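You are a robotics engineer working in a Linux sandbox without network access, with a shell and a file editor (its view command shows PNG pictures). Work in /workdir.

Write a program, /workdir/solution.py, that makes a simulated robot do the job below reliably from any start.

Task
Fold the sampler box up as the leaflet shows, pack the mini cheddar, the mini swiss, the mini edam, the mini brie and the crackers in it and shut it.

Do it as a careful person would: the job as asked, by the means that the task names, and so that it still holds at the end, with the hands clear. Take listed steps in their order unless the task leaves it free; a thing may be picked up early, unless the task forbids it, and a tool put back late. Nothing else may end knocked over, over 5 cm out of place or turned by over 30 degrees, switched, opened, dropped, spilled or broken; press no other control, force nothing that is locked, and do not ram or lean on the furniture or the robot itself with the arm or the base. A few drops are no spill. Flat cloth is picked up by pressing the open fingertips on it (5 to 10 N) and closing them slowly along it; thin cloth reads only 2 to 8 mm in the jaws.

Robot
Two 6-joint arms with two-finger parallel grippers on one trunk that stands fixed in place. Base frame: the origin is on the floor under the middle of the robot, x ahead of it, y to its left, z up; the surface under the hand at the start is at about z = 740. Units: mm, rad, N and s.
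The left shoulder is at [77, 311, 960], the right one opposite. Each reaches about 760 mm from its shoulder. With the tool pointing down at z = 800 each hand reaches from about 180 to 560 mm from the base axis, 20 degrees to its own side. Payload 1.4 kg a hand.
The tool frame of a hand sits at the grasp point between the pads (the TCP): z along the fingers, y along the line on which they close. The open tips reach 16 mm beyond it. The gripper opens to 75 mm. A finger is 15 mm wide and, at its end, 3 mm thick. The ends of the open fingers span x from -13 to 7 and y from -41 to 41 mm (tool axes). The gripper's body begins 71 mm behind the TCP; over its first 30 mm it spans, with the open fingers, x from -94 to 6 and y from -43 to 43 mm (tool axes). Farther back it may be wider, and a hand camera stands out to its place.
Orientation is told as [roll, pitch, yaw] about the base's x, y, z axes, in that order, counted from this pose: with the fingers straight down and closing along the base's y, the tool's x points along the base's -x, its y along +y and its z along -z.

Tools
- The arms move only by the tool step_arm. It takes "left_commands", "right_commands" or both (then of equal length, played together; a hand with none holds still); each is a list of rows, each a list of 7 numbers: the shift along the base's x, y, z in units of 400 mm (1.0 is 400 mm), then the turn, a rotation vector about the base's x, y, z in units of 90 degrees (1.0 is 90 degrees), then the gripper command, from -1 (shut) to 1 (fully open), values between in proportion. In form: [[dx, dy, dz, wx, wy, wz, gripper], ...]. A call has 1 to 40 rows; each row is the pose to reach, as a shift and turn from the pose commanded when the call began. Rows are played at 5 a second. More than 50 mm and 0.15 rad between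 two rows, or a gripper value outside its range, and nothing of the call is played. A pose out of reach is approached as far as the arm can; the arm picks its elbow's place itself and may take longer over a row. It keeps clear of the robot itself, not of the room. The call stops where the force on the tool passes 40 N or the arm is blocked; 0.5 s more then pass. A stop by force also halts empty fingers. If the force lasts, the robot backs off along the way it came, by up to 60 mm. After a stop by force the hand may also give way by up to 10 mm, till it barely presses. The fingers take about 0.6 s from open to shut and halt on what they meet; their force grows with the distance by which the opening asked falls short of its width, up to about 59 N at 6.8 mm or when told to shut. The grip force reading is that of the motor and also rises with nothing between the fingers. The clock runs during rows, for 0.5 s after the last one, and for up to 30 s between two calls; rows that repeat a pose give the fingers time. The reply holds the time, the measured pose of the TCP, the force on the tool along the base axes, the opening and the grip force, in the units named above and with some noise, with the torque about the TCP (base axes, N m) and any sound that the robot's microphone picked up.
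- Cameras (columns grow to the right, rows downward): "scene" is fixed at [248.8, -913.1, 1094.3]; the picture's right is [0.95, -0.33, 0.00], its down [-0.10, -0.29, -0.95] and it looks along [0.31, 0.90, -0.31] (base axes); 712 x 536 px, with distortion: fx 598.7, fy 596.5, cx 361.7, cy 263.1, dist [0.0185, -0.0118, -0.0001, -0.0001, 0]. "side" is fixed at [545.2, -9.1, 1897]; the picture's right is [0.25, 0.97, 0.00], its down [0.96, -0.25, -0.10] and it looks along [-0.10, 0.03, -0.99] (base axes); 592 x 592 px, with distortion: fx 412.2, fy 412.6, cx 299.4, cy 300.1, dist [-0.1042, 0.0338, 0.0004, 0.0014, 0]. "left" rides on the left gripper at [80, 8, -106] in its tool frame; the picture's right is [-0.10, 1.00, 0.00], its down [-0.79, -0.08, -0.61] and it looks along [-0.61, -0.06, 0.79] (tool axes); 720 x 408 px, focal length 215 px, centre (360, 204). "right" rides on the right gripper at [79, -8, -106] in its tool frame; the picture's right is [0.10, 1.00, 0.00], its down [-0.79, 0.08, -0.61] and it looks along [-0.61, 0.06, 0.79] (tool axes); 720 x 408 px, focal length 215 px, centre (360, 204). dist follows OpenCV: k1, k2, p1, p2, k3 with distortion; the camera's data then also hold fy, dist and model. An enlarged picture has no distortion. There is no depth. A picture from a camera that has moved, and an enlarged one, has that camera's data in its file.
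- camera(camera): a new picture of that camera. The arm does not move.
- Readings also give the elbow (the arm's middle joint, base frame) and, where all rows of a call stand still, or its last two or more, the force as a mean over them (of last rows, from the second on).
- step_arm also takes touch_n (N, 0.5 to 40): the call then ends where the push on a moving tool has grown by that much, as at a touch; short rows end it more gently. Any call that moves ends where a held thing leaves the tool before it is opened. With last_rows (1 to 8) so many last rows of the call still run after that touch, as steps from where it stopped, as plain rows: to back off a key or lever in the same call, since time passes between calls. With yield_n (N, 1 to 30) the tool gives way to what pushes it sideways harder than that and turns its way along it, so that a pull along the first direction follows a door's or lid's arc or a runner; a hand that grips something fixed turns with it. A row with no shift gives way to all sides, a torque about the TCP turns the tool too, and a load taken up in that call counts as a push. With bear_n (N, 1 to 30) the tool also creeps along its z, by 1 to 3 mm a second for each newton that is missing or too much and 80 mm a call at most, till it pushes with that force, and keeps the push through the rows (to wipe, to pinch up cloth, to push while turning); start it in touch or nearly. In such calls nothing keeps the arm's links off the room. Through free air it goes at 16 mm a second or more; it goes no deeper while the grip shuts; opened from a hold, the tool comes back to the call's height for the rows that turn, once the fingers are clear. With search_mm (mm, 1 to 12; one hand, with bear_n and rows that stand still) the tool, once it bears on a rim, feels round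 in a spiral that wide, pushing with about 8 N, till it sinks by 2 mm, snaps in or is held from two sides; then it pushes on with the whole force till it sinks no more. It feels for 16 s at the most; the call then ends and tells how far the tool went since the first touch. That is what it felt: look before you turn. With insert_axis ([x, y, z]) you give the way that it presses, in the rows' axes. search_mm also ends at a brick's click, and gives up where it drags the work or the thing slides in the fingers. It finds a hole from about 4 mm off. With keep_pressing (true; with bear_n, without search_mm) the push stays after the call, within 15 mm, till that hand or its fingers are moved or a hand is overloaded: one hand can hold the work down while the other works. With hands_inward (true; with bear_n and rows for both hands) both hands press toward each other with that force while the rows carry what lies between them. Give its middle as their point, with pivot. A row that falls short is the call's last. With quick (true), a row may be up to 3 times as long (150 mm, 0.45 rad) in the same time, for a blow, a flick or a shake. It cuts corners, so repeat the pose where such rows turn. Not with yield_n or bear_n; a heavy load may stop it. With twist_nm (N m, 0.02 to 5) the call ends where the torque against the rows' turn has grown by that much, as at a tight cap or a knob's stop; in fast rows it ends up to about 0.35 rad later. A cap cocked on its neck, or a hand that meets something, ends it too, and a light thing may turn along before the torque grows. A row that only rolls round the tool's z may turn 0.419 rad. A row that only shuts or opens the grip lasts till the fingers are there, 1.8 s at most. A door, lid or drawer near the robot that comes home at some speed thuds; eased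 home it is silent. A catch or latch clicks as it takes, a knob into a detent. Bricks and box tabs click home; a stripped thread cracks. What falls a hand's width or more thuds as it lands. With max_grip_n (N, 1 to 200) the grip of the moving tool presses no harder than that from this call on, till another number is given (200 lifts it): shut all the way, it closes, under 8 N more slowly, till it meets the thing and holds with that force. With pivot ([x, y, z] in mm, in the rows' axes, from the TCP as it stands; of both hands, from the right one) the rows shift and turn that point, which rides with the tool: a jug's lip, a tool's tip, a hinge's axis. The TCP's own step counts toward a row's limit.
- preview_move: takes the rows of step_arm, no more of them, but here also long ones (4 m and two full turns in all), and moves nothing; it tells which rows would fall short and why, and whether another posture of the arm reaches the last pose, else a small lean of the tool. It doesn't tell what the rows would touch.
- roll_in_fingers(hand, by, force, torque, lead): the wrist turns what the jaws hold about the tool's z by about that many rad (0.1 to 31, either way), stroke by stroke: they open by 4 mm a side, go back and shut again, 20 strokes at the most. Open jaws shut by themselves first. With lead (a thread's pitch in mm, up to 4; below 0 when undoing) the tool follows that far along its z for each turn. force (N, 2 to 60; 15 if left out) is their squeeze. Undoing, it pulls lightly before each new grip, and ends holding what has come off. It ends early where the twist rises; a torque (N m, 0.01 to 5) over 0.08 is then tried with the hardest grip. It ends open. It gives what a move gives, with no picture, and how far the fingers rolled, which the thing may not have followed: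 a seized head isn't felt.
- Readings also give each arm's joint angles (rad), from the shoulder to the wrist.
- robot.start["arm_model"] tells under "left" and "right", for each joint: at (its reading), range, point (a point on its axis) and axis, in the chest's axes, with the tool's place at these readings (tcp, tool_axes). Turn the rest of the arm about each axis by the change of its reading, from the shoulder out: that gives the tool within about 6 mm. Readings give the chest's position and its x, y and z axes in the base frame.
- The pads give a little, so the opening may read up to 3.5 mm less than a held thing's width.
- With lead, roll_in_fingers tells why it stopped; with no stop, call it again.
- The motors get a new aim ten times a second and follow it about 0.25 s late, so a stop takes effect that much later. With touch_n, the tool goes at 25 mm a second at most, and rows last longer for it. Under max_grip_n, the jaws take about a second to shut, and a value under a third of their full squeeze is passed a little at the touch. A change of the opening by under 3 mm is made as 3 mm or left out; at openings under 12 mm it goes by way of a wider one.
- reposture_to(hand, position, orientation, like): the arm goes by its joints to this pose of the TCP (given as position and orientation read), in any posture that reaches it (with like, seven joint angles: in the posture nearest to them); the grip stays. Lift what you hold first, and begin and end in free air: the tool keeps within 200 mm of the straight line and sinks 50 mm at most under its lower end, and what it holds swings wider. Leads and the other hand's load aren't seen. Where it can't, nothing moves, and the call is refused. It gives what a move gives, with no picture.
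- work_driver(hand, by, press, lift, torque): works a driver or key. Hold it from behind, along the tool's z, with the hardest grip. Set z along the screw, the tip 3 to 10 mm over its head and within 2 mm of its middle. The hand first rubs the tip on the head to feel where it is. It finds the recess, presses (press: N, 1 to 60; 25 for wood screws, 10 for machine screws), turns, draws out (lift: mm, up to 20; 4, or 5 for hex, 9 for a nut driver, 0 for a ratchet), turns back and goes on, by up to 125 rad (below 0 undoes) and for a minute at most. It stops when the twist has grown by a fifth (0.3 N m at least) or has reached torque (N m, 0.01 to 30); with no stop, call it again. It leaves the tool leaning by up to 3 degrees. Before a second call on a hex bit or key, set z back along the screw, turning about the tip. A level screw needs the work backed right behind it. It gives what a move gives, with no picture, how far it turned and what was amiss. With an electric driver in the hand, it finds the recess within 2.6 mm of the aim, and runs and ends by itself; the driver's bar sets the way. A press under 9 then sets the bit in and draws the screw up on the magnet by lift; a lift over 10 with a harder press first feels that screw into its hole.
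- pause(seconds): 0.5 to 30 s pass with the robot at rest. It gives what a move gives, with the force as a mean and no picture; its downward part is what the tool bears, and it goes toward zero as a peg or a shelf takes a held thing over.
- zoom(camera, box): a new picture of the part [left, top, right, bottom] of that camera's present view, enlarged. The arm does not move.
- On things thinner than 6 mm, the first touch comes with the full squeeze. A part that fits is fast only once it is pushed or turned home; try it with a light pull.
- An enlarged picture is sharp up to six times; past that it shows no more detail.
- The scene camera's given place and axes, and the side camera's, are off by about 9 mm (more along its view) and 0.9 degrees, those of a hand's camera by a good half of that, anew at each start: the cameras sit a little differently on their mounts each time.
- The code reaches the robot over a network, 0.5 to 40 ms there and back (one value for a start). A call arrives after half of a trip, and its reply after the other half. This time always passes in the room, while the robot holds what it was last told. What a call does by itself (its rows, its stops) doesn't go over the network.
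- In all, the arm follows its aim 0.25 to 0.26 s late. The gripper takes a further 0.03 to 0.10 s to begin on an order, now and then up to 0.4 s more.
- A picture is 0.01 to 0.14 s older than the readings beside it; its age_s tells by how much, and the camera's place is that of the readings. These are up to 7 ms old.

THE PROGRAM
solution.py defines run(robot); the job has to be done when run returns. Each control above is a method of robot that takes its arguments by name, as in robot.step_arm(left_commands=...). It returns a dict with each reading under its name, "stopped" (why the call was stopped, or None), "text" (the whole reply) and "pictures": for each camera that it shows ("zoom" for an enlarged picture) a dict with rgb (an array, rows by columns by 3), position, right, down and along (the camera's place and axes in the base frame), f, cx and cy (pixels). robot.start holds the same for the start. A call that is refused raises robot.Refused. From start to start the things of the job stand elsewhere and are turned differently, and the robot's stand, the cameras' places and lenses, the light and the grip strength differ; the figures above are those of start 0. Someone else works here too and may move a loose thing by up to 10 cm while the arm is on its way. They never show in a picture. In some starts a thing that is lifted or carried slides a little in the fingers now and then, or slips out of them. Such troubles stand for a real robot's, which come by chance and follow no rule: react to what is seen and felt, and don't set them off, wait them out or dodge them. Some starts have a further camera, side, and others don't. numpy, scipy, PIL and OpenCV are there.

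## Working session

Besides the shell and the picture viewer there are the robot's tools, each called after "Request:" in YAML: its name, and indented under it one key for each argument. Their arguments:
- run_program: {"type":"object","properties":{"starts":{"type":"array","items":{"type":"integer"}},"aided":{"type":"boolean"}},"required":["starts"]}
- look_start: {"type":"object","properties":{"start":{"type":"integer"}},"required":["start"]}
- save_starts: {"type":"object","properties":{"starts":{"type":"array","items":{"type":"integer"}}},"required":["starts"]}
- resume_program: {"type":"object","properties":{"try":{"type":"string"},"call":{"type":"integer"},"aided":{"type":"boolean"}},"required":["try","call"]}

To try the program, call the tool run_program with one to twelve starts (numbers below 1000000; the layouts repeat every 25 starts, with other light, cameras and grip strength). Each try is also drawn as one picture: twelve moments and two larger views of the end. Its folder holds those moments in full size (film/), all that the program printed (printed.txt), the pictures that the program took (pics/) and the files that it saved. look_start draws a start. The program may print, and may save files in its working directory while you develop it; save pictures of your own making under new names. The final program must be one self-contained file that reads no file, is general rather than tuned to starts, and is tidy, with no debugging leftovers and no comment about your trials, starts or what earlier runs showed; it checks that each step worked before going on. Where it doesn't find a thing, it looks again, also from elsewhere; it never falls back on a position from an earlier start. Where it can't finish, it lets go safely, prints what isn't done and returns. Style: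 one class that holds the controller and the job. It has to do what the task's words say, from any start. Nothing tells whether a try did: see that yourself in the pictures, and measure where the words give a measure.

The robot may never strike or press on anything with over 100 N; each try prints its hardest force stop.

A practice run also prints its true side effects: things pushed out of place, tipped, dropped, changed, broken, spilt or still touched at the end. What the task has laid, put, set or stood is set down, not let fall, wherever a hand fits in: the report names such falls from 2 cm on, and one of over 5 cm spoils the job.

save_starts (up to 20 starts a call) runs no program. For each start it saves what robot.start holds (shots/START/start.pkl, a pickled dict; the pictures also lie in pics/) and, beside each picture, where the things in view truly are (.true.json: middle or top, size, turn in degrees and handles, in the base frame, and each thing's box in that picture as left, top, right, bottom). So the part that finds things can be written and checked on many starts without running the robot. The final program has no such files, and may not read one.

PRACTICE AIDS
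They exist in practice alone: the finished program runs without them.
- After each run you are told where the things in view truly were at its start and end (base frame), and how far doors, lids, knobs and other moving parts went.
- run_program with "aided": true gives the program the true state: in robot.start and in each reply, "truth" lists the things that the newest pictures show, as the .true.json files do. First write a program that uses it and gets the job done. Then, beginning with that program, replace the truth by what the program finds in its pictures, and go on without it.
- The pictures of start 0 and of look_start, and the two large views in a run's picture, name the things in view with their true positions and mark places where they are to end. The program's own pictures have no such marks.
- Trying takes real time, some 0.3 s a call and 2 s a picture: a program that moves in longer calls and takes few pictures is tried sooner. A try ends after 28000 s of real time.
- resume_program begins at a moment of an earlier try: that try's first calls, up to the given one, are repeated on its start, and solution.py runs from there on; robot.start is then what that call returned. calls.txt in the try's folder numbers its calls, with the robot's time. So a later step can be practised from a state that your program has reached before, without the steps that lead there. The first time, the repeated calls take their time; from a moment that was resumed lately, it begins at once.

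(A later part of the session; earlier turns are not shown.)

```bash
cd /workdir; cat src/vision.py
```

```text
from geometry import *

# ------------------------------------------------------------------ pictures


def camera_of(picture):
    return nearest_rotation(np.array([picture[k] for k in ("right", "down", "along")]).T), np.array(picture["position"])


def project(picture, pose, points):
    d = (points - pose[1]) @ pose[0]
    x, y = d[..., 0] / np.maximum(d[..., 2], 1.0), d[..., 1] / np.maximum(d[..., 2], 1.0)
    if "dist" in picture:
        k1, k2, p1, p2, k3 = picture["dist"]
        r = np.minimum(x * x + y * y, 1.5)
        gain = 1 + r * (k1 + r * (k2 + r * k3))
        x, y = x * gain + 2 * p1 * x * y + p2 * (r + 2 * x * x), y * gain + p1 * (r + 2 * y * y) + 2 * p2 * x * y
    return np.stack([picture["cx"] + picture["f"] * x, picture["cy"] + picture.get("fy", picture["f"]) * y], -1)


def in_view(picture, pose, points, border=3, uv=None):
    uv = project(picture, pose, points) if uv is None else uv
    height, width = picture["rgb"].shape[:2]
    return (((points - pose[1]) @ pose[0][:, 2] > 30) & (uv > border).all(-1)
            & (uv[..., 0] < width - border) & (uv[..., 1] < height - border))


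def sample(image, uv):
    uv = uv.astype(np.float32) - np.float32(0.5)
    return cv2.remap(image, uv[..., 0], uv[..., 1], cv2.INTER_LINEAR, borderMode=cv2.BORDER_REPLICATE)


def colour_masks(picture):
    """Pixels that have the colour of card, and pixels that have the colour of the table."""
    smooth = cv2.GaussianBlur(picture["rgb"].astype(np.float32), (0, 0), 1.0)
    red, green, blue = np.moveaxis(smooth, 2, 0)
    total = red + green + blue + 10
    card = ((red - green) / total > 0.03) & ((green - blue) / total > 0.015) & (total > 110) & (blue / total > 0.17)
    return card.astype(np.float32), ((green - red) / total > 0.05).astype(np.float32) * (green > blue)


def flat_outline(step=5.0):
    points, directions = [], []
    for panel in PANELS.values():
        for a, b in zip(panel.outline, np.roll(panel.outline, -1, 0)):
            along, count = unit(b - a), int(np.linalg.norm(b - a) // step)
            for i in range(count):
                p = a + (b - a) * (i + 0.5) / count
                outside = (float(p[0] + 6 * along[1]), float(p[1] - 6 * along[0]))
                if all(cv2.pointPolygonTest(q.outline, outside, False) < 0 for q in PANELS.values()):
                    points.append([*p, CARD])
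                    directions.append([*along, 0])
    return np.array(points), np.array(directions)


FLAT_POINTS, FLAT_DIRECTIONS = flat_outline()
CARD_COLOUR = vec(170, 143, 106)


def locate_blank(views, near=None, cell=5.0):
    """Coarse place (x, y, yaw) of the flat blank from (picture, pose) pairs, with the share that matches."""
    xs, ys = np.arange(-150, 1100, cell), np.arange(-800, 800, cell)
    ground = np.stack(np.broadcast_arrays(xs[:, None], ys[None], TABLE + CARD), -1)
    votes = np.zeros(ground.shape[:2], np.float32)
    for picture, pose in views:
        card, table = colour_masks(picture)
        votes += sample(card - table, project(picture, pose, ground)) * in_view(picture, pose, ground)
    votes = np.clip(votes, -1, 1)
    half, best = int(430 / cell), (-np.inf, None)
    padded = cv2.copyMakeBorder(votes, half, half, half, half, cv2.BORDER_CONSTANT, value=0)
    for yaw in rad(np.arange(0, 360, 2.0)) if near is None else near[2] + rad(np.arange(-12, 13, 2.0)):
        shape = np.zeros((2 * half + 1,) * 2, np.uint8)
        for panel in PANELS.values():
            corners = (panel.outline @ turn(UP * yaw)[:2, :2].T / cell + half)[:, ::-1]
            cv2.fillPoly(shape, [np.round(corners * 16).astype(np.int32)], 1, shift=4)
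        kernel = 2.0 * shape - cv2.dilate(shape, np.ones((13, 13), np.uint8))
        score = cv2.matchTemplate(padded, kernel.astype(np.float32), cv2.TM_CCORR) / np.abs(kernel).sum()
        i, j = np.unravel_index(score.argmax(), score.shape)
        best = max(best, (score[i, j], (xs[i], ys[j], yaw)), key=lambda b: b[0])
    return np.array(best[1]), best[0]


def colour_gains(picture, pose, place):
    """Factors for red, green and blue that give the flat blank its usual colour."""
    axes, origin = frame_at(place)
    points = origin + CARD * UP + (scattered(400) * [160, 420] - [80, 90]) @ axes.T[:2]
    uv = project(picture, pose, points[None])
    shown = (sample(colour_masks(picture)[0], uv) > 0.5) & in_view(picture, pose, points[None])
    return CARD_COLOUR / np.median(sample(picture["rgb"], uv)[shown], 0) if shown.sum() > 30 else 1.0


def fit_camera_to_blank(picture, pose, place):
    """Camera pose from the flat blank's outline, with its information matrix; None if too little of it shows."""
    frame, origin = frame_at(place)
    points, directions = origin + FLAT_POINTS @ frame.T, FLAT_DIRECTIONS @ frame.T
    red = picture["rgb"][..., 0].astype(np.float32)
    card, table = colour_masks(picture)
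    card = cv2.GaussianBlur(card, (0, 0), 1.0)
    R, t = pose
    for span in (25, 16, 10, 6, 3, 2, 2):
        uv = project(picture, (R, t), points)
        normal = unit(project(picture, (R, t), points + directions / 2) - uv)[:, ::-1] * [-1, 1]
        step = 0.5 if span > 4 else 0.25
        offsets, k = np.arange(-span - 2, span + 2.01, step), int(0.75 / step)
        lines = uv[:, None] + normal[:, None] * offsets[:, None]
        profile = sample(card * 120 if span > 4 else red, lines)
        drop = np.pad(profile[:, :-2 * k] - profile[:, 2 * k:], ((0, 0), (k, k)))
        score = drop * sample(table, lines + 6 * normal[:, None]) * (sample(card, lines - 3 * normal[:, None]) > 0.5)
        found, strength = peaks(score * np.exp(-0.5 * (offsets / span) ** 2), drop, offsets)
        good = (strength > 8) & in_view(picture, (R, t), points)
        if good.sum() < 40:
            return None
        targets, sigma = (uv + normal * found[:, None])[good], max(0.3, span / 5)

        def misfit(x):
            seen = project(picture, (turn(x[3:]) @ R, t + x[:3]), points[good])
            return np.sum((seen - targets) * normal[good], 1)

        for _ in range(4):
            r, J = linearise(misfit, [0.1] * 3 + [1e-4] * 3)
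            weight = 1 / (sigma ** 2 + r ** 2)
            information = J.T @ (J * weight[:, None])
            x = -np.linalg.solve(information + np.diag([1 / 25] * 3 + [1e3] * 3), J.T @ (weight * r))
            R, t = turn(x[3:]) @ R, t + x[:3]
    return SimpleNamespace(R=R, t=t, information=information, count=good.sum()) if np.median(abs(r)) < 0.5 else None


def peaks(score, value, offsets):
    """For each row, the offset with the best score, refined on value, and that score."""
    rows, j = np.arange(len(score)), np.clip(score.argmax(1), 1, len(offsets) - 2)
    before, here, after = value[rows, j - 1], value[rows, j], value[rows, j + 1]
    shift = 0.5 * (before - after) / np.minimum(before - 2 * here + after, -1e-6)
    return offsets[j] + (offsets[1] - offsets[0]) * np.clip(shift, -1, 1), score[rows, j]


def linearise(function, steps):
    value = function(np.zeros(len(steps)))
    return value, np.array([(function(e * h) - value) / h for e, h in zip(np.eye(len(steps)), steps)]).T


def study(picture, pose, distance):
    """A view: which pixels show the table, card or something dark, and where the card has edges."""
    red, green, blue = np.moveaxis(cv2.GaussianBlur(picture["rgb"].astype(np.float32), (0, 0), 0.8), 2, 0)
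    total = red + green + blue + 10
    warm, sallow = (red - green) / total, (green - blue) / total
    table = ramp(warm, -0.035, -0.065) * ramp(sallow, 0.01, 0.03)
    card = ramp(warm, 0.012, 0.03) * ramp(warm, 0.17, 0.13) * ramp(sallow, 0.02, 0.04) * ramp(sallow, 0.19, 0.15)
    view = SimpleNamespace(picture=picture, pose=pose, total=total, warm=warm, sallow=sallow, table=table, card=card,
                           pale=ramp(np.hypot(warm, sallow), 0.06, 0.04) * ramp(total, 170, 230), edges={})
    slopes = np.array([[cv2.Sobel(layer, cv2.CV_32F, 1 - axis, axis) / 8 for axis in (0, 1)] for layer in (np.log(total), 4 * warm)])
    scale = float(np.clip(picture["f"] / distance, 0.4, 2.0))
    gx, gy = slopes.transpose(1, 0, 2, 3) / np.sqrt((slopes ** 2).sum((0, 1)) + (0.035 / max(scale, 1)) ** 2)
    near_card = cv2.dilate(card, np.ones((7, 7), np.uint8))
    tensor = np.dstack([(gx * gx).sum(0), (gx * gy).sum(0), (gy * gy).sum(0)]).astype(np.float32) * near_card[..., None]
    known = np.minimum(card + table, 1)
    for blur in (3.0, 0.8):
        view.edges[blur] = cv2.GaussianBlur(np.dstack([tensor * max(1, blur / 1.5), known]), (0, 0), blur * scale)
    return view


def probe(view, image, points):
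    """The image's values where points of shape (m, n, 3) show, and nought outside the picture."""
    uv = project(view.picture, view.pose, points)
    values = sample(image, uv)
    return (values.T * in_view(view.picture, view.pose, points, uv=uv).T).T


def locate_furniture(views, place, cell=4.0):
    """The table's lowest and highest corner, and the place (x, y, yaw) of the middle of the leaflet's foot."""
    xs, ys = np.arange(60, 1100, cell), np.arange(-900, 900, cell)
    ground = np.stack(np.broadcast_arrays(xs[:, None], ys[None], TABLE), -1)
    green, pale = (np.max([probe(view, getattr(view, n), ground) for view in views], 0) for n in ("table", "pale"))
    half, best = int(260 / cell), (-np.inf, None)
    votes = cv2.copyMakeBorder(np.where(green > 0.5, 1, -pale).astype(np.float32), half, half, half, half, cv2.BORDER_CONSTANT, value=0)
    offsets = np.stack(np.meshgrid(*[np.arange(-half, half + 1) * cell] * 2, indexing="ij"), -1)
    for yaw in rad(np.arange(-45, 46, 1.5)):
        behind, along = np.moveaxis(offsets @ turn(UP * yaw)[:2, :2], -1, 0)
        inside = (behind > 0) & (abs(along) < LEAFLET.width / 2)
        kernel = np.where(inside, -1.0 * (behind < 40), (abs(behind) < 30) & (abs(along) < LEAFLET.width / 2 + 40))
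        score = cv2.matchTemplate(votes, kernel.astype(np.float32), cv2.TM_CCORR) / np.abs(kernel).sum() - (xs < place[0])[:, None]
        i, j = np.unravel_index(score.argmax(), score.shape)
        best = max(best, (score[i, j], np.array([xs[i], ys[j], yaw])), key=lambda b: b[0])
    steep = [view for view in views if view.pose[1][2] - TABLE > 2 * (place[0] - 150 - view.pose[1][0])] or views
    top = np.max([probe(view, view.table * (view.total > 0.6 * np.median(view.total[view.table > 0.5])), ground) for view in steep], 0)
    rows, columns = (np.flatnonzero(counts > 0.25 * counts.max()) for counts in (top.sum(1), green.sum(0)))
    return np.array([[xs[rows[0]] - cell / 2, ys[columns[0]]], [xs[rows[-1]], ys[columns[-1]]]]), best[1] if best[0] > 0.5 else None


# ------------------------------------------------------------------ following the box
# A state is (x, y, yaw, crease angles) in mm and degrees. The wall's top is too narrow to be seen by itself,
# so the inner wall's entry stands for the sum of the two.


def scattered(count):
    """Points that fill the unit square evenly."""
    return (0.5 + np.arange(count)[:, None] * [0.7549, 0.5698]) % 1


def panel_marks(name, step=7.0):
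    """Points on a panel's rims, the rims' directions, points that fill the panel, and the area that each of those stands for."""
    outline, rims = PANELS[name].outline, []
    for a, b in zip(outline, np.roll(outline, -1, 0)):
        along, count = unit(b - a), int(norm(b - a) / step + 0.5)
        for i in range(count):
            p = a + (b - a) * (i + 0.5) / count
            beyond = (float(p[0] + 0.6 * along[1]), float(p[1] - 0.6 * along[0]))
            creased = any(cv2.pointPolygonTest(other.outline, beyond, False) > 0 for other in PANELS.values())
            rims += [[*p, z * CARD / 2, *along, 0] for z in ((-1,) if creased else (-1, 1))]
    spacing, low, size = 4.5 + 0.04 * np.ptp(outline, axis=0).min(), outline.min(0), np.ptp(outline, axis=0)
    spots = low + size * scattered(size.prod() // spacing ** 2)
    faces = [[x, y, 0] for x, y in spots if cv2.pointPolygonTest(outline, (x, y), False) > 0]
    return SimpleNamespace(rims=np.array(rims, np.float32), faces=np.array(faces, np.float32), area=spacing ** 2)


MARKS = {name: panel_marks(name) for name in PANELS}
BOUNDS = np.array([[panel.outline.min(0) + 1, panel.outline.max(0) - 1] for panel in PANELS.values()])
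ENTRIES = ["x", "y", "yaw", *(name for name in CREASES if name != "top")]
RANGES = {**dict.fromkeys(EARS, (-60, 126, 3)), **dict.fromkeys((*SIDES, *WINGS, "flap"), (0, 126, 3)),
          "front": (0, 100, 5), "inner": (0, 181, 7.5), "back": (0, 96, 4.5), "lid": (-4, 96, 4)}


def state_of(place, angles):
    return np.r_[place[:2], np.degrees(place[2]), [angles[name] + angles["top"] * (name == "inner") for name in ENTRIES[3:]]]


def meaning(state):
    """The place and the crease angles of a state, or of several."""
    angles = dict(zip(ENTRIES[3:], state.T[3:]))
    top = np.interp(angles["inner"], [0, 22, 60, 130, 180], [0, 3, 50, 58, 80])
    return state[..., :3] * [1, 1, rad(1)], {**angles, "top": top, "inner": angles["inner"] - top}


def frames_of(states):
    place, angles = meaning(states)
    frames = panel_frames(place, {name: a[:, None] for name, a in angles.items()})
    return {name: (R.astype(np.float32), t[:, None].astype(np.float32)) for name, (R, t) in frames.items()}


def outline_of(name, frame):
    return frame[1] + np.pad(PANELS[name].outline, ((0, 0), (0, 1))) @ np.swapaxes(frame[0], -1, -2)


def silhouette(view, frames):
    """The pixels that the panels cover."""
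    mask = np.zeros(view.card.shape, np.uint8)
    for name, frame in frames.items():
        cv2.fillPoly(mask, [np.clip(project(view.picture, view.pose, outline_of(name, frame)), -9000, 9000).astype(np.int32)], 1)
    return mask


def cover_score(views, images, frames, names, stride=1):
    """For each state, the sum of the views' images over what the named panels cover."""
    score = 0
    for name in names:
        (R, t), marks = frames[name], MARKS[name]
        points = marks.faces[::stride] @ R.transpose(0, 2, 1) + t
        for view, image in zip(views, images):
            facing = np.abs(dot(unit(points.mean(1) - view.pose[1]), R[..., 2]))[:, 0]
            score = score + probe(view, image, points).sum(1) * (facing + 0.05) * marks.area * stride / 60
    return score


def rims_of(frames, names, stride=1):
    """For each state, points on the named panels' rims and the rims' directions."""
    return [np.concatenate([MARKS[name].rims[::stride, i:i + 3] @ frames[name][0].transpose(0, 2, 1) + (i == 0) * frames[name][1]
                            for name in names], 1) for i in (0, 3)]


def in_sight(views, frames, points):
    """For each view, which of the points no panel hides."""
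    axes, origins = (np.stack(part, 1) for part in zip(*frames.values()))
    local = (points[:, None] - origins) @ axes
    for view in views:
        eye = (view.pose[1].astype(np.float32) - origins) @ axes
        share = local[..., 2] / (local[..., 2] - eye[..., 2] + 1e-6)
        hidden = (share > 6e-4) & (share < 1)
        for i in (0, 1):
            spot = local[..., i] + share * (eye[..., i] - local[..., i])
            hidden &= (spot > BOUNDS[:, 0, i, None]) & (spot < BOUNDS[:, 1, i, None])
        yield ~hidden.any(1)


def rim_score(views, blur, frames, names, stride=1):
    """For each state, how well edges in the pictures follow the named panels' rims."""
    points, directions = rims_of(frames, names, stride)
    return stride * sum((rim_match(view, view.edges[blur], points, directions) * shown).sum(1)
                        for view, shown in zip(views, in_sight(views, frames, points)))


def rim_match(view, edges, points, directions):
    """How well an edge in the picture follows each piece of a rim."""
    uv = project(view.picture, view.pose, points)
    along = project(view.picture, view.pose, points + directions) - uv
    length = norm(along) + 1e-6
    (tx, ty), (xx, xy, yy, known) = np.moveaxis(along, -1, 0) / length, np.moveaxis(sample(edges, uv), -1, 0)
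    across = ty * ty * xx - 2 * tx * ty * xy + tx * tx * yy
    weight = np.minimum(length * norm(points - view.pose[1]) / view.picture["f"], 1) * in_view(view.picture, view.pose, points, uv=uv)
    return weight * (1.3 * across - 0.3 * (xx + yy) - 0.1 * known)


def scan(state, choices, rate, pull=0.0):
    """The best state among all combinations of the choices ({entry: values}); pull is the cost of a change."""
    states = np.tile(state, (1 + np.prod([len(values) for values in choices.values()]), 1))
    states[1:, [ENTRIES.index(name) for name in choices]] = list(product(*choices.values()))
    frames = frames_of(states)
    sunk = sum(np.maximum(TABLE - 2 - outline_of(name, frame)[..., 2].min(-1), 0) for name, frame in frames.items() if name not in EARS)
    bent = np.minimum(np.abs(states[:, 3:]), 2).sum(1)
    return states[(rate(frames) - pull * np.sqrt(np.abs(states - state)).sum(1) - 5 * sunk - 2 * bent).argmax()]


def around(state, count, **steps):
    choices = {name: state[ENTRIES.index(name)] + step * np.arange(-count, count + 1) for name, step in steps.items()}
    return {name: np.unique(values.clip(*RANGES[name][:2])) if name in RANGES else values for name, values in choices.items()}


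def find_place(views, state, steps):
    """The state with the box's place searched for, in the steps from far to near."""
    images = [view.card - view.table for view in views]
    for step in steps:
        rate = partial(cover_score, views, images, stride=8) if step > 5 else partial(rim_score, views, 3.0 if step > 1 else 0.8, stride=5)
        state = scan(state, around(state, 2, x=step, y=step, yaw=step / 4), partial(rate, names=PANELS), 0.1)
    return state


def find_angles(views, state, names):
    """The state with the named creases, the first of which carries the others, searched for over their whole range."""
    moving, stride = subtree(names[0]), 2 * len(names) - 1
    others = {name: frame for name, frame in panel_frames(*meaning(state)).items() if name not in moving}
    images = [view.card * (1.3 - silhouette(view, others)) - 0.3 - 0.7 * view.table for view in views]

    def rate(frames):
        return cover_score(views, images, frames, moving, stride) + rim_score(views, 3.0, frames, moving, stride)

    return scan(state, {name: np.arange(*RANGES[name]) for name in names}, rate, 1.0)


def correct_aim(view, state, reach=rad(0.6)):
    """Shift the picture of a camera whose aim is a little off so that it fits the box."""
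    def shifted(shift):
        return changed(view, picture={**view.picture, "cx": view.picture["cx"] + shift[0], "cy": view.picture["cy"] + shift[1]})

    frames = frames_of(state[None])
    for blur, step in ((3.0, reach / 2), (0.8, reach / 6)):
        shifts = view.picture["f"] * step * np.array(list(product(range(-2, 3), repeat=2)))
        view.picture = max(map(shifted, shifts), key=lambda other: rim_score([other], blur, frames, PANELS, 3)[0]).picture


def fit_to_box(view, state, pivot, chance):
    """The shift, and the turn about a pivot, that the box seems to have in a close view, and the share of its rims that then match."""
    frames = frames_of(state[None])
    points, directions = rims_of(frames, PANELS)
    shown = next(in_sight([view], frames, points)) & in_view(view.picture, view.pose, points) & (norm(points - pivot) < 330)
    points, directions = points[shown] - pivot, directions[shown]
    if len(points) < 40:
        return np.zeros(3), np.zeros(3), 1.0
    weights, scales = 1 / (0.5 + norm(points) / 200), np.r_[3, 3, 3, rad([0.8] * 3)]
    mean, cloud = np.zeros(6), np.eye(6)
    for blur in [3.0] * 5 + [0.8] * 9:
        trials = chance.multivariate_normal(mean, cloud, 120)
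        axes = turn(trials[:, 3:] * scales[3:]).transpose(0, 2, 1)
        match = rim_match(view, view.edges[blur], points @ axes + (pivot + trials[:, :3] * scales[:3])[:, None], directions @ axes)
        best = np.argsort(0.7 * (trials ** 2).sum(1) - match @ weights)[:24]
        cloud = 0.3 * cloud + 0.7 * (trials[best] - mean).T @ (trials[best] - mean) / len(best)
        mean = trials[best].mean(0)
    return *np.split(mean * scales, 2), match[best].mean()


def track_box(views, state):
    """The box's state, from a guess; the views with loose aim are corrected on the way."""
    for steps in ((30, 15, 8, 4, 2), (4, 2)):
        state = find_place(views, state, steps)
        for names in (*zip(SIDES), ("front", "inner"), ("back", "lid"), *zip((*EARS, *WINGS, "flap"))):
            state = find_angles(views, state, names)
    for blur, step in ((3.0, 2.0), (0.8, 0.8)):
        for view in views:
            if view.loose:
                correct_aim(view, state, rad(0.3 * step))
        state = find_place(views, state, [0.6 * step])
        for levers in ({"front": 1, "inner": 0.5}, {"back": 1.5, "lid": 1.2}, *({name: 0.8} for name in (*SIDES, *EARS, *WINGS, "flap"))):
            rate = partial(rim_score, views, blur, names=subtree(next(iter(levers))), stride=2 * len(levers) - 1)
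            state = scan(state, around(state, 5, **{name: step / lever for name, lever in levers.items()}), rate, 0.2)
    return state


# ------------------------------------------------------------------ finding the goods


def item_marks(shape, spacing=4.0):
    """Points that fill a shape's faces, and for each the normal times the share of a flat item's top that it stands for."""
    hull, marks = ConvexHull(shape.corners), []
    for (a, b, c), normal in zip(shape.corners[hull.simplices], hull.equations[:, :3]):
        spots = scattered(norm(np.cross(b - a, c - a)) // spacing ** 2 * (normal[2] > -0.9))
        marks += [[*(a + u * (b - a) + v * (c - a)), *normal] for u, v in spots if u + v < 1]
    marks = np.array(marks, np.float32)
    return marks[:, :3], marks[:, 3:] * np.float32(spacing ** 2 * ITEM_HEIGHT / hull.volume)


# An item is one of its shapes with a place; its odds count toward its score.
SHAPES = {name: [changed(shape, name=name, marks=item_marks(shape), odds=odds) for shape, odds in ((flat, 0), (on_edge(flat), -0.1))]
          for name, flat in ITEMS.items()}


def hidden_by(view, balls, blocks):
    """The pixels that balls and blocks cover."""
    mask = np.zeros(view.card.shape, np.uint8)
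    for centre, radius in zip(*balls):
        depth = (centre - view.pose[1]) @ view.pose[0][:, 2]
        if depth > 3 * radius:
            cv2.circle(mask, project(view.picture, view.pose, centre).astype(int).tolist(), int(view.picture["f"] * radius / depth), 1, -1)
    for axes, middle, half in blocks:
        corners = project(view.picture, view.pose, middle + np.array(list(product((-1, 1), repeat=3))) * half @ axes.T)
        cv2.fillConvexPoly(mask, cv2.convexHull(np.clip(corners, -9000, 9000).astype(np.int32)), 1)
    return mask


def item_evidence(view, frames, hidden):
    """For each item, how much each pixel speaks for it: its own colours do, and those of the table and the box's floor against."""
    warm, sallow, total = view.warm, view.sallow, view.total
    golden, lemon = ramp(sallow, 0.11, 0.14), ramp(sallow - 1.9 * warm, -0.02, 0.02)
    own = {"crackers": ramp(sallow, -0.06, -0.09), "edam": ramp(warm, 0.11, 0.16) * ramp(sallow, 0.035, 0.015),
           "brie": ramp(sallow, -0.005, -0.02) * ramp(sallow, -0.08, -0.06) * ramp(total, 280, 360) * ramp(warm, 0.03, 0),
           "swiss": golden * lemon, "cheddar": golden * (1 - lemon)}
    card = cv2.dilate(silhouette(view, frames), np.ones((5, 5), np.uint8)) * ramp(np.hypot(warm - 0.065, sallow - 0.088), 0.06, 0.04)
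    walls = silhouette(view, {name: frame for name, frame in frames.items() if frame[0][2, 2] < 0.97 or frame[1][2] > TABLE + 9})
    lit = np.maximum(ramp(total, 150, 240), ramp(np.hypot(warm, sallow), 0.06, 0.1) * ramp(total, 40, 70))
    thing = 0.6 * lit * (1 - view.table) * (1 - card) * (1 - hidden) - 0.8 * (view.table + card * (1 - walls))
    colours = sum(own.values())
    alike = {"swiss": own["cheddar"], "cheddar": own["swiss"], "crackers": own["brie"] + golden}
    return {name: (thing + 0.6 * (1 - hidden) * (2 * mine - colours + 0.7 * alike.get(name, 0))).astype(np.float32) for name, mine in own.items()}


def item_score(views, item, places, stride=1):
    """For each place, the evidence within the item's outline, summed over the views."""
    (axes, origin), (points, normals) = frame_at(places), item.marks
    axes, origin = axes.astype(np.float32).transpose(0, 2, 1), origin.astype(np.float32)[:, None]
    points, normals = points[::stride] @ axes + origin, normals[::stride] @ axes
    return stride * sum(view.weight * (probe(view, view.goods[item.name], points) * np.maximum(dot(normals, unit(view.pose[1] - origin))[..., 0], 0)).sum(1)
                        for view in views)


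def clutter(views, name, place):
    """How much of the same evidence there is round about a place."""
    ring = frame_at(place)[1] + turn(np.linspace(0, 2 * np.pi, 40)[:, None] * UP)[None] @ vec(70, 0, ITEM_HEIGHT / 2)
    return sum(view.weight * np.maximum(probe(view, view.goods[name], ring), 0).mean() for view in views)


def fit_item(views, item, most=180):
    """The item at its best place nearby, turned by about most degrees at the most, with its score."""
    place = item.place
    for step, turns, stride in ((6, range(-most, most + 1, 15), 5), (3, range(-12, 13, 4), 2), (1, range(-4, 5, 2), 1)):
        shifts = step * np.arange(-2, 3)
        places = place + np.array(list(product(shifts, shifts, rad(turns))))
        scores = item_score(views, item, places, stride)
        place = places[scores.argmax()]
    return changed(item, place=place, score=scores.max() - 2 * clutter(views, item.name, place) + item.odds)


def fit_shapes(views, name, place):
    return max((fit_item(views, changed(shape, place=place)) for shape in SHAPES[name]), key=lambda item: item.score)


def item_peaks(views, name, low, high, count=2, cell=6.0):
    """The likeliest spots for an item between two corners."""
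    xs, ys = (np.arange(a, b, cell) for a, b in zip(low, high))
    ground = np.stack(np.broadcast_arrays(xs[:, None], ys[None], TABLE + 0.75 * ITEM_HEIGHT), -1)
    votes = sum(view.weight * np.maximum(probe(view, view.goods[name], ground), -0.3) for view in views).astype(np.float32)
    votes = cv2.blur(votes, (7, 7)) - 1.5 * cv2.blur(np.maximum(votes, 0), (25, 25))
    for _ in range(count):
        i, j = np.unravel_index(votes.argmax(), votes.shape)
        cv2.circle(votes, (int(j), int(i)), int(45 / cell), -9.0, -1)
        yield np.array([xs[i], ys[j], 0.0])


def locate_items(views, known, packed, table):
    """The items that the views show, with their scores. Known ones rather stay as they are, and no two can be at one place."""
    choices = []
    for name in ITEMS:
        spots, fits = list(item_peaks(views, name, table[0] + 15, table[1] - 15)), []
        if name in known:
            old = known[name]
            fits.append(fit_item(views, changed(old, odds=0.8 if name in packed else 0.25), 0))
            spots = [old.place] + [spot for spot in spots if norm(spot[:2] - old.place[:2]) > 15]
        choices.append(fits + [fit_shapes(views, name, spot) for spot in spots] + [None])

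    def worth(items):
        items = [item for item in items if item]
        return sum(item.score for item in items) - 9 * sum(norm(a.place[:2] - b.place[:2]) < 24 for a, b in combinations(items, 2))

    return {item.name: item for item in max(product(*choices), key=worth) if item}
```

```bash
cd /workdir; cat src/rig.py src/planner.py
```

```text
from vision import *


class Rig:
    def __init__(self, robot):
        self.robot, self.reply = robot, robot.start
        chest, models = np.array(robot.start["chest position"]), robot.start["arm_model"]
        self.nominal, self.arms = ({h: arm_from(models[h], chest) for h in HANDS} for _ in range(2))
        self.command = {h: self.read_joints(h) for h in HANDS}
        self.opening = {h: self.gap(h) for h in HANDS}
        self.pushes, self.trim, self.leads = ({h: np.zeros(6) for h in HANDS} for _ in range(3))
        self.bands, self.adrift = dict.fromkeys(HANDS, BAND), set()
        self.stands = {h: self.arms[h].stand for h in HANDS}
        self.cameras, self.mounts, self.gains = robot.start["pictures"], {}, {}
        for name, picture in self.cameras.items():
            R, t = camera_of(picture)
            p, tool = self.read_pose(name) if name in HANDS else (np.zeros(3), np.eye(3))
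            self.mounts[name] = (tool.T @ R, tool.T @ (t - p))
        self.fixed = [name for name in self.cameras if name not in HANDS]
        self.place, self.angles = None, dict.fromkeys(CREASES, 0.0)
        self.table, self.furniture, self.items, self.packed, self.close_views = None, [], {}, {}, []
        self.carrying, self.working, self.latched, self.clicked = None, HANDS[0], False, False
        self.tried, self.shunned, self.chance = {}, [], np.random.default_rng(0)

    # ---- readings

    def read_pose(self, h):
        return np.array(self.reply[h + "_position"]), Rotation.from_euler("xyz", self.reply[h + "_orientation"]).as_matrix() @ DOWN

    def read_joints(self, h):
        """The read joint angles, refined by the read tool pose."""
        (p, R), q = self.read_pose(h), np.array(self.reply[h + "_joint angles"])[JOINTS]
        here, axes_here, points, axes = forward(self.nominal[h], q)
        J = np.vstack([np.cross(axes, here - points).T, 130 * axes.T])
        return q + np.linalg.solve(J.T @ J + 150 ** 2 * np.eye(6), J.T @ np.r_[p - here, 130 * turn_of(R @ axes_here.T)])

    def joints(self, h):
        """The true joint angles: the read ones with their offsets, flex and play."""
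        q = self.read_joints(h)
        lag = self.command[h] - q
        load = GAIN * (lag - np.clip(lag, -1.5 * BAND, 1.5 * BAND))
        return q + self.arms[h].offset + FLEX_PER_NM * (gravity_torque(self.arms[h], q) - load) - PLAY * np.tanh(2 * lag / BAND)

    def pose(self, h):
        return forward(self.arms[h], self.joints(h))[:2]

    def gap(self, h):
        return self.reply[h + "_finger_gap"]

    def miss(self, h, k):
        p, R = self.pose(h)
        return p + R @ k.offset - k.tip

    def camera_pose(self, name):
        (p, tool), (R, t) = self.pose(name) if name in HANDS else (np.zeros(3), np.eye(3)), self.mounts[name]
        return tool @ R, p + tool @ t

    def look(self, name, points=None, margin=12):
        """A picture and its camera's pose; with points, an enlarged one that frames them."""
        pose = self.camera_pose(name)
        if points is None:
            picture = self.call("camera", camera=name)["pictures"][name]
        else:
            size = np.array(self.cameras[name]["rgb"].shape[1::-1], float)
            uv = project(self.cameras[name], pose, np.asarray(points))
            low, high = np.clip(uv.min(0) - margin, 0, size), np.clip(uv.max(0) + margin, 0, size)
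            half = size * np.clip(((high - low) / size).max(), 1 / 6, 1) / 2
            centre = np.clip((low + high) / 2, half, size - half)
            picture = self.call("zoom", camera=name, box=[int(v) for v in np.r_[centre - half, centre + half]])["pictures"]["zoom"]
        return {**picture, "rgb": (picture["rgb"] * self.gains.get(name, 1.0)).astype(np.float32)}, pose

    # ---- control

    def call(self, name, **arguments):
        try:
            reply = getattr(self.robot, name)(**arguments)
        except self.robot.Refused as refusal:
            raise Setback(str(refusal)) from refusal
        if "left_position" in reply:
            self.reply = reply
        self.clicked |= bool(re.search("heard.*click", reply["text"]))
        return reply

    def anchor(self, h, q):
        """After a stop the robot's commanded pose is known only roughly; this sets it afresh, to a posture."""
        p, R = forward(self.nominal[h], q)[:2]
        self.call("reposture_to", hand=h, position=p.tolist(), orientation=Rotation.from_matrix(R @ DOWN).as_euler("xyz").tolist(),
                  like=np.insert(q, 2, 0).tolist())
        self.command[h] = q
        self.adrift.discard(h)

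    def commands_for(self, h, path, pushes=None):
        """Joint commands that lead the true joints along path against friction and give the pushes."""
        arm, here = self.arms[h], self.joints(h)
        weight = gravity_torque(arm, path)
        leads = []
        for q in path:
            moving = np.abs(q - here) > rad(0.08)
            self.leads[h] = np.where(moving, np.sign(q - here), 0.7 * self.leads[h])
            here = np.where(moving, q, here)
            leads.append(self.leads[h])
        commands = (path - arm.offset - FLEX_PER_NM * weight + self.trim[h]
                    + np.array(leads) * (self.bands[h] + BAND_PER_NM * np.abs(weight) + PLAY)
                    + (0 if pushes is None else push_offsets(arm, path, pushes)))
        commands[:-1] += HURRY * np.diff(path, axis=0)
        return np.clip(commands, arm.range[:, 0] + 0.01, arm.range[:, 1] - 0.01)

    def learn(self, h, before, most=7.0, unloaded=False):
        """Take from the last move what the joints need beyond their friction, up to a force of most (N)."""
        arm, q = self.arms[h], self.read_joints(h)
        band = self.bands[h] + BAND_PER_NM * np.abs(gravity_torque(arm, q))
        stretch = 1 + GAIN * FLEX_PER_NM
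        drive = self.command[h] - q - (push_offsets(arm, q, self.pushes[h]) + self.trim[h]) / stretch
        way = np.sign(self.leads[h]) * ((q - before) * self.leads[h] > rad(0.15))
        surplus = np.where(way != 0, drive - way * band, drive - np.clip(drive, -band, band))
        if unloaded:
            self.bands[h] = np.clip(self.bands[h] + 0.15 * way * surplus, 0.5 * BAND, 2 * BAND)
        p, _, points, axes = forward(arm, q)
        limit = most * norm(np.cross(axes, p - points)) / 1000 / GAIN + rad(0.5)
        self.trim[h] = np.clip(self.trim[h] + 0.75 * stretch * surplus, -limit, limit)

    def play(self, plans, hold=0, **options):
        """Play {hand: (joint commands, openings)} in step, with hold more rows at the end."""
        count = max(len(q) for q, _ in plans.values())
        todo = {h: np.c_[q, np.broadcast_to(gaps, len(q))][np.minimum(np.arange(count + hold), len(q) - 1)]
                for h, (q, gaps) in plans.items()}
        for _ in range(30):
            todo, arguments = self.split_rows(todo), {}
            for h, rows in todo.items():
                (p0, R0), (p, R) = (forward(self.nominal[h], q)[:2] for q in (self.command[h], rows[:40, :6]))
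                arguments[h + "_commands"] = np.c_[(p - p0) / 400, running_turns(R @ R0.T) / (np.pi / 2),
                                                   np.clip(rows[:40, 6] / 37.5 - 1, -1, 1)].tolist()
            if "short" in self.call("preview_move", **arguments)["text"]:
                raise Setback("the arm has no room for its move")
            stopped, played = self.call("step_arm", **arguments, **options)["stopped"], len(p)
            if stopped:
                played = min(int(re.search(r"row (\d+)|$", stopped).group(1) or played), played) - 1
            for h, rows in todo.items():
                self.command[h], self.opening[h] = rows[max(played - 1, 0), :6], rows[max(played - 1, 0), 6]
                todo[h] = rows[played:]
            if stopped:
                # A stop cancels the lead of both hands. Card that slips from the fingers, or holds them up, is no reason to give up.
                wanted, self.command, self.adrift = self.command, {h: self.read_joints(h) for h in HANDS}, set(HANDS)
                blocked = "blocked" in stopped and played == len(p) - 1 and any(self.pushes[h].any() for h in todo)
                if self.carrying or not (blocked or "left the tool" in stopped):
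                    self.pushes, self.trim = ({h: np.zeros(6) for h in HANDS} for _ in range(2))
                    raise Setback(stopped)
                for h in set(HANDS) - set(todo):
                    if self.pushes[h].any():
                        self.play({h: (wanted[h][None], self.opening[h])}, 1)
                for h in todo if blocked else ():
                    todo[h], self.pushes[h] = todo[h][1:], np.zeros(6)
            if not any(map(len, todo.values())):
                return
        raise Setback("the arm keeps stopping")

    def split_rows(self, todo):
        table = {h: np.vstack([np.r_[self.command[h], self.opening[h]], rows]) for h, rows in todo.items()}
        parts = 1
        for h, rows in table.items():
            p, R = forward(self.arms[h], rows[:, :6])[:2]
            turns = norm(turn_of(R[1:] @ R[:-1].transpose(0, 2, 1)))
            parts = np.maximum(parts, np.ceil(np.maximum(norm(np.diff(p, axis=0)) / 45, turns / 0.14)))
        times = np.concatenate([i + np.arange(1, n + 1) / n for i, n in enumerate(parts)])
        return {h: np.array([np.interp(times, np.arange(len(rows)), c) for c in rows.T]).T for h, rows in table.items()}

    def joint_line(self, h, start, goal):
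        p, R = forward(self.arms[h], np.linspace(start, goal, 9))[:2]
        span = max(norm(np.diff(p, axis=0)).max() / 32, norm(turn_of(R[1:] @ R[:-1].transpose(0, 2, 1))).max() / 0.125)
        return np.linspace(start, goal, int(8 * span) + 2)[1:]

    def path_for(self, h, keys):
        """Joint angles, pushes and openings that lead from the present pose through the keys."""
        (p, R), gap, push = self.pose(h), self.opening[h], self.pushes[h]
        rows = []
        for k in keys:
            start, spin = p + R @ k.offset, turn_of(k.R @ R.T)
            count = int(max(1, norm(k.tip - start) / k.step, norm(spin) / 0.1, norm((k.push - push)[:3]) / 7) + 0.7)
            for u in np.arange(1, count + 1) / count:
                axes = turn(spin * u) @ R
                rows.append((start + (k.tip - start) * u - axes @ k.offset, axes, gap + (k.opening - gap) * u, push + (k.push - push) * u))
            p, R, gap, push = k.tip - k.R @ k.offset, k.R, k.opening, k.push
        p, R, gaps, pushes = map(np.array, zip(*rows))
        return inverse(self.arms[h], p, R)[0], pushes, gaps

    def follow(self, strokes, hold=0, every=0, unloaded=False, most=7.0, patience=0, **options):
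        """Lead hands through their keys; with every, correct the lead after each so many rows and wait for a late hand."""
        paths = {h: self.path_for(h, keys) for h, keys in strokes.items()}
        count = max(len(path[0]) for path in paths.values())
        for rows in np.array_split(np.arange(count), -(-count // every) if every else 1):
            for _ in range(1 + patience):
                plans, aims, before = {}, {}, {h: self.read_joints(h) for h in paths}
                for h, path in paths.items():
                    q, pushes, gaps = (part[np.minimum(rows, len(part) - 1)] for part in path)
                    plans[h], self.pushes[h] = (self.commands_for(h, q, pushes), gaps), pushes[-1]
                    aims[h] = forward(self.arms[h], q[-1])[0]
                self.play(plans, hold * (rows[-1] == count - 1), **options)
                for h in paths if every else ():
                    self.learn(h, before[h], most, unloaded)
                misses = np.array([self.pose(h)[0] - aims[h] for h in paths])
                # A hand that is held up would strike the table when it comes free.
                if norm(misses).max() < 4.5 or misses[:, 2].max() > 12:
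                    break
                rows = rows[-1:]
            if patience and (norm(misses).max() > 20 or misses[:, 2].max() > 12):
                raise Setback("the hand is held off its way")

    def settle(self, h, k, tolerance=1.0, tries=4, unloaded=True, most=7.0):
        """Take out what friction has left of the way to a key."""
        for _ in range(tries):
            if norm(self.miss(h, k)) < tolerance:
                break
            self.follow({h: [k]}, 1, 8, unloaded, most)
from rig import *


class Planner(Rig):
    # ---- planning

    def frames(self, **angles):
        return panel_frames(self.place, {**self.angles, **angles})

    def spot(self, name, x, y, z=0.0, **angles):
        R, t = self.frames(**angles)[name]
        return t + apply(R, vec(x, y, z))

    def outward(self, name):
        """The way out from a panel's crease when it lies flat."""
        return frame_at(self.place)[0] @ PANELS[name].out

    def obstacles(self, but=None, margin=1.0):
        buts = (but, self.carrying and self.carrying.name)
        return self.furniture + [block for name, item in self.items.items() if name not in buts for block in item_blocks(item, margin)]

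    def is_inside(self, place):
        return self.latched and np.abs(seen_from(self.place, place)[:2]).max() < 95

    def options(self, h, family, choices, touched=(), pressed=(), blocks=None, keep=40, leeway=7, need=4):
        """The best strokes of a family, over all combinations of its choices ({name: {value: cost}}).

        The fingertips may meet the touched panels, and the whole hand the pressed ones."""
        index = np.indices([len(values) for values in choices.values()]).reshape(len(choices), -1)
        if not index.size:
            return []
        picks = {name: np.reshape(list(values), (len(values), -1))[i].astype(float) for (name, values), i in zip(choices.items(), index)}
        costs = sum(np.array(list(values.values()))[i] for values, i in zip(choices.values(), index))
        for old in self.shunned:
            if old.hand == h and old.pick.keys() == picks.keys():
                costs = costs + 1.5 * np.mean([(values == old.pick[name]).all(1) for name, values in picks.items()], 0) ** 2
        keys, arm = family(**picks), self.arms[h]

        def gathered(name, *shape):
            return np.stack([np.broadcast_to(getattr(k, name), (len(costs), *shape)) for k in keys], 1)

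        R, gap = gathered("R", 3, 3), gathered("gap", 1)
        p = gathered("tip", 3) - apply(R, gathered("offset", 3))
        q, room = inverse(arm, p, R)
        leads = push_offsets(arm, q, gathered("push", 6))
        sent, costs = q + leads - arm.offset, costs + 2 * np.abs(leads).max((1, 2))
        smooth = np.abs(np.diff(q, axis=1)).max((1, 2)) < 1
        margin = np.where(smooth, np.minimum(room, joint_room(arm, sent) + 0.05).min(1) / 0.12, -1)
        live = np.flatnonzero(margin > 0)
        live = live[np.argsort(costs[live] - merit(margin[live]))][:6 * keep]
        if not len(live):
            return []
        room = np.minimum(*(chest_room(arm_balls(self.nominal[h], c[live])).min(1) for c in (sent, q - arm.offset))) * need / 22
        blocks = self.obstacles() if blocks is None else blocks
        for i, k in enumerate(keys):
            centres, radii = hand_balls(p[live, i], R[live, i], gap[live, i])
            room = np.minimum(room, (centres[..., 2] - radii - TABLE)[:, ~IS_TIP].min(1))
            low, high = centres.min(0) - radii[:, None] - 10, centres.max(0) + radii[:, None] + 10
            panels = [(panel_block(name, frame), name in touched)
                      for name, frame in self.frames(**key_row(k, live).angles).items() if name not in pressed]
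            for block, touch in panels + [(block, False) for block in blocks]:
                middle, size = np.atleast_2d(block[1]), np.abs(block[0]) @ block[2]
                near = ((low < (middle + size).max(0)) & (high > (middle - size).min(0))).all(1) & ~(IS_TIP & touch)
                if near.any():
                    room = np.minimum(room, block_room(block, centres[:, near], radii[near]).min(1) + leeway * touch)
        margin[live] = np.minimum(margin[live], room / need)
        return [SimpleNamespace(hand=h, keys=[key_row(k, i) for k in keys], q=q[i], sent=sent[i], margin=margin[i], cost=costs[i],
                                pick={name: values[i].squeeze()[()] for name, values in picks.items()})
                for i in live[np.argsort(costs[live] - merit(margin[live]))][:keep] if margin[i] > 0]

    def swept(self, keys):
        """Blocks that fill the room which the panels pass through during a stroke."""
        last, blocks = self.frames(), []
        for k in keys:
            for name, frame in self.frames(**k.angles).items():
                if np.abs(frame[0] - last[name][0]).max() > 0.15:
                    R, middle, half = panel_block(name, frame)
                    blocks.append((R, middle, half + 4))
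                    last[name] = frame
        return blocks

    def best_pair(self, movers, holders, cost=None, during=slice(None), held=-1):
        """The stroke and the other hand's hold that go best together."""
        best = plan_of()
        if not movers or not holders:
            return best
        models = {"q": self.arms, "sent": self.nominal}
        balls = {name: arm_balls(arms[holders[0].hand], np.array([getattr(o, name)[held] for o in holders])) for name, arms in models.items()}
        for mover in movers:
            margin = np.minimum(mover.margin, [o.margin for o in holders])
            costs = mover.cost + np.array([o.cost + (cost(mover, o) if cost else 0) for o in holders])
            live = np.flatnonzero(merit(margin) - costs > best.score)
            if len(live):
                for name, spare in (("q", 0), ("sent", 25)):
                    q, (centres, radii) = getattr(mover, name)[during], balls[name]
                    some = q[np.linspace(0, len(q) - 1, 5).astype(int)]
                    room = apart(arm_balls(models[name][mover.hand], some), (centres[live, None], radii)).min(1)
                    margin[live] = np.minimum(margin[live], (room - spare) / 22)
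                i = live[(merit(margin) - costs)[live].argmax()]
                best = best_plan([best, plan_of([mover, holders[i]], margin[i], costs[i])])
        return best

    def transit_room(self, h, q, gap):
        """Free room of postures (..., 6) from the table, the box, other things, the chest and the other arm."""
        arm, other = self.arms[h], OTHER[h]
        links, (p, R) = arm_balls(arm, q), forward(arm, q)[:2]
        centres, radii = hand_balls(p, R, gap)
        centres, radii = np.concatenate([centres, links[0][..., 3:13, :]], -2), np.r_[radii, links[1][3:13] - 12]
        if self.carrying:
            load = p[..., None, :] + self.carrying.corners @ np.swapaxes(R, -1, -2)
            centres, radii = np.concatenate([centres, load], -2), np.r_[radii, np.full(load.shape[-2], 3)]
        room = np.minimum((centres[..., 2] - radii).min(-1) - TABLE - 10, chest_room(links) + 18)
        for posture, spare in ((self.joints(other), 0), (self.command[other] + self.arms[other].offset, 25)):
            room = np.minimum(room, apart(links, arm_balls(self.arms[other], posture)) - spare)
        for block in self.obstacles() + [panel_block(name, frame) for name, frame in self.frames().items()]:
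            low = (centres[..., 2] - radii).min(-1) < block[1][2] + np.abs(block[0][2]) @ block[2] + 25
            room[low] = np.minimum(room[low], block_room(block, centres[low], radii).min(-1))
        return room

    def way_to(self, h, goal, gap):
        """Joint angles that lead to a posture through free air, round about where the straight way is too tight."""
        start, limits = self.joints(h), self.arms[h].range
        u = np.linspace(0, 1, 12)[:, None]
        ends = self.transit_room(h, np.array([start, goal]), gap)
        need = np.minimum(25, np.minimum(ends[0] - 3 + np.linspace(0, 120, 24), ends[1] - 3 + np.linspace(120, 0, 24)))
        best = (-np.inf, None)
        for scatter in (0, 0.15, 0.3, 0.5, 0.8):
            count = 40 if scatter else 1
            drift = self.chance.normal(0, scatter, (count, 6)) + scatter * np.array([0, -0.8, 0.5, 0, 0, 0])
            vias = np.clip(start + self.chance.uniform(0.2, 0.8, (count, 1)) * (goal - start) + drift, limits[:, 0] + 0.1, limits[:, 1] - 0.1)
            ways = np.concatenate([start + u * (vias[:, None] - start), vias[:, None] + u * (goal - vias[:, None])], 1)
            score = np.minimum((self.transit_room(h, ways, gap) - need).min(1), 0) - norm(drift)
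            best = max(best, (score.max(), vias[score.argmax()]), key=lambda b: b[0])
            if best[0] > -2.5:
                break
        self.tightest = best[0]
        return np.vstack([self.joint_line(h, start, best[1]), self.joint_line(h, best[1], goal)])

    def low_way_to(self, h, goal, gap):
        """Joint angles that carry an item to a posture as low as the things in between allow, so that it could not fall far."""
        arm, start = self.arms[h], self.joints(h)
        index, heights = np.arange(4 + int(1.5 * len(self.joint_line(h, start, goal)))), np.arange(45, 300, 15)
        u = index[:, None] / index[-1]
        p, R = forward(arm, start + u * (goal - start))[:2]
        best = (np.inf, None)
        for bulge in (0, 50, 100, 150):
            ground = (p + bulge * np.sin(np.pi * u) * unit((p - arm.points[0]) * LEVEL)) * LEVEL
            q = inverse(arm, ground + (TABLE + heights[:, None, None]) * UP, R)[0].clip(*(arm.range + [0.08, -0.08]).T)
            free = self.transit_room(h, q, gap) > 12
            levels = (free.argmax(0) - 2 * np.maximum(np.abs(index - index[:, None]) - 1, 0)).max(1)
            if free[levels, index].all() and np.abs(np.diff(q[levels, index], axis=0)).max() < 0.4:
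                best = min(best, (levels.mean() + bulge / 100, q[levels, index]), key=lambda b: b[0])
        if best[1] is None:
            return self.way_to(h, goal, gap)
        return np.vstack([self.joint_line(h, start, best[1][0]), best[1][1:], self.joint_line(h, best[1][-1], goal)])

    def travel(self, h, goal, gap=None, hold=0):
        gap, self.arms[h].stand = self.opening[h] if gap is None else gap, self.stands[h]
        path = (self.low_way_to if self.carrying else self.way_to)(h, goal, max(gap, self.opening[h]))
        self.pushes[h], self.trim[h] = np.zeros(6), np.zeros(6)
        self.play({h: (self.commands_for(h, path), gap)}, hold)
        if hold:
            self.learn(h, self.read_joints(h) - (goal - path[-min(len(path), 4)]), unloaded=True)

    def parked(self, h):
        """A posture beside the work, from which the hand's camera sees it and which hides it from no other."""
        side = np.sign(self.arms[h].points[0][1])
        return inverse(self.nominal[h], vec(280, 390 * side, TABLE + 280), hand_axes(ACROSS, 7 * side, 33, skew=-18 * side))[0]

    def is_parked(self, h, slack=0.08):
        return np.abs(self.joints(h) - self.parked(h)).max() < slack

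    def stand_by(self, *hands):
        for h in hands or HANDS:
            if not self.is_parked(h):
                self.travel(h, self.parked(h), hold=1)
            if h in self.adrift and not hands:
                self.anchor(h, self.command[h])

    def escape(self, h):
        """Where no planned way is accepted: go up as far as the arm will, and on by a way of the robot's own."""
        rise = min(TABLE + 220 - self.read_pose(h)[0][2], 160)
        if rise > 0:
            self.call("step_arm", **{h + "_commands": [[0, 0, rise * u / 400, 0, 0, 0, self.opening[h] / 37.5 - 1] for u in np.linspace(0.1, 1, 10)]})
        self.command[h], self.pushes[h], self.trim[h] = self.read_joints(h), np.zeros(6), np.zeros(6)
        self.anchor(h, self.parked(h))

    def withdraw(self, h, *shifts, gap=None):
        """Take the push off a hand and move it straight by the shifts."""
        p, R = self.pose(h)
        self.trim[h] = np.zeros(6)
        here = key(p + R[:, 2] * TIP, R, self.opening[h], step=14)
        opened = changed(here, opening=here.gap if gap is None else gap)
        self.follow({h: [here]}, 1)
        self.follow({h: [opened] * (1 if gap is None else 3) + [raised(opened, 0, shift) for shift in np.cumsum(shifts, 0)]})
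```

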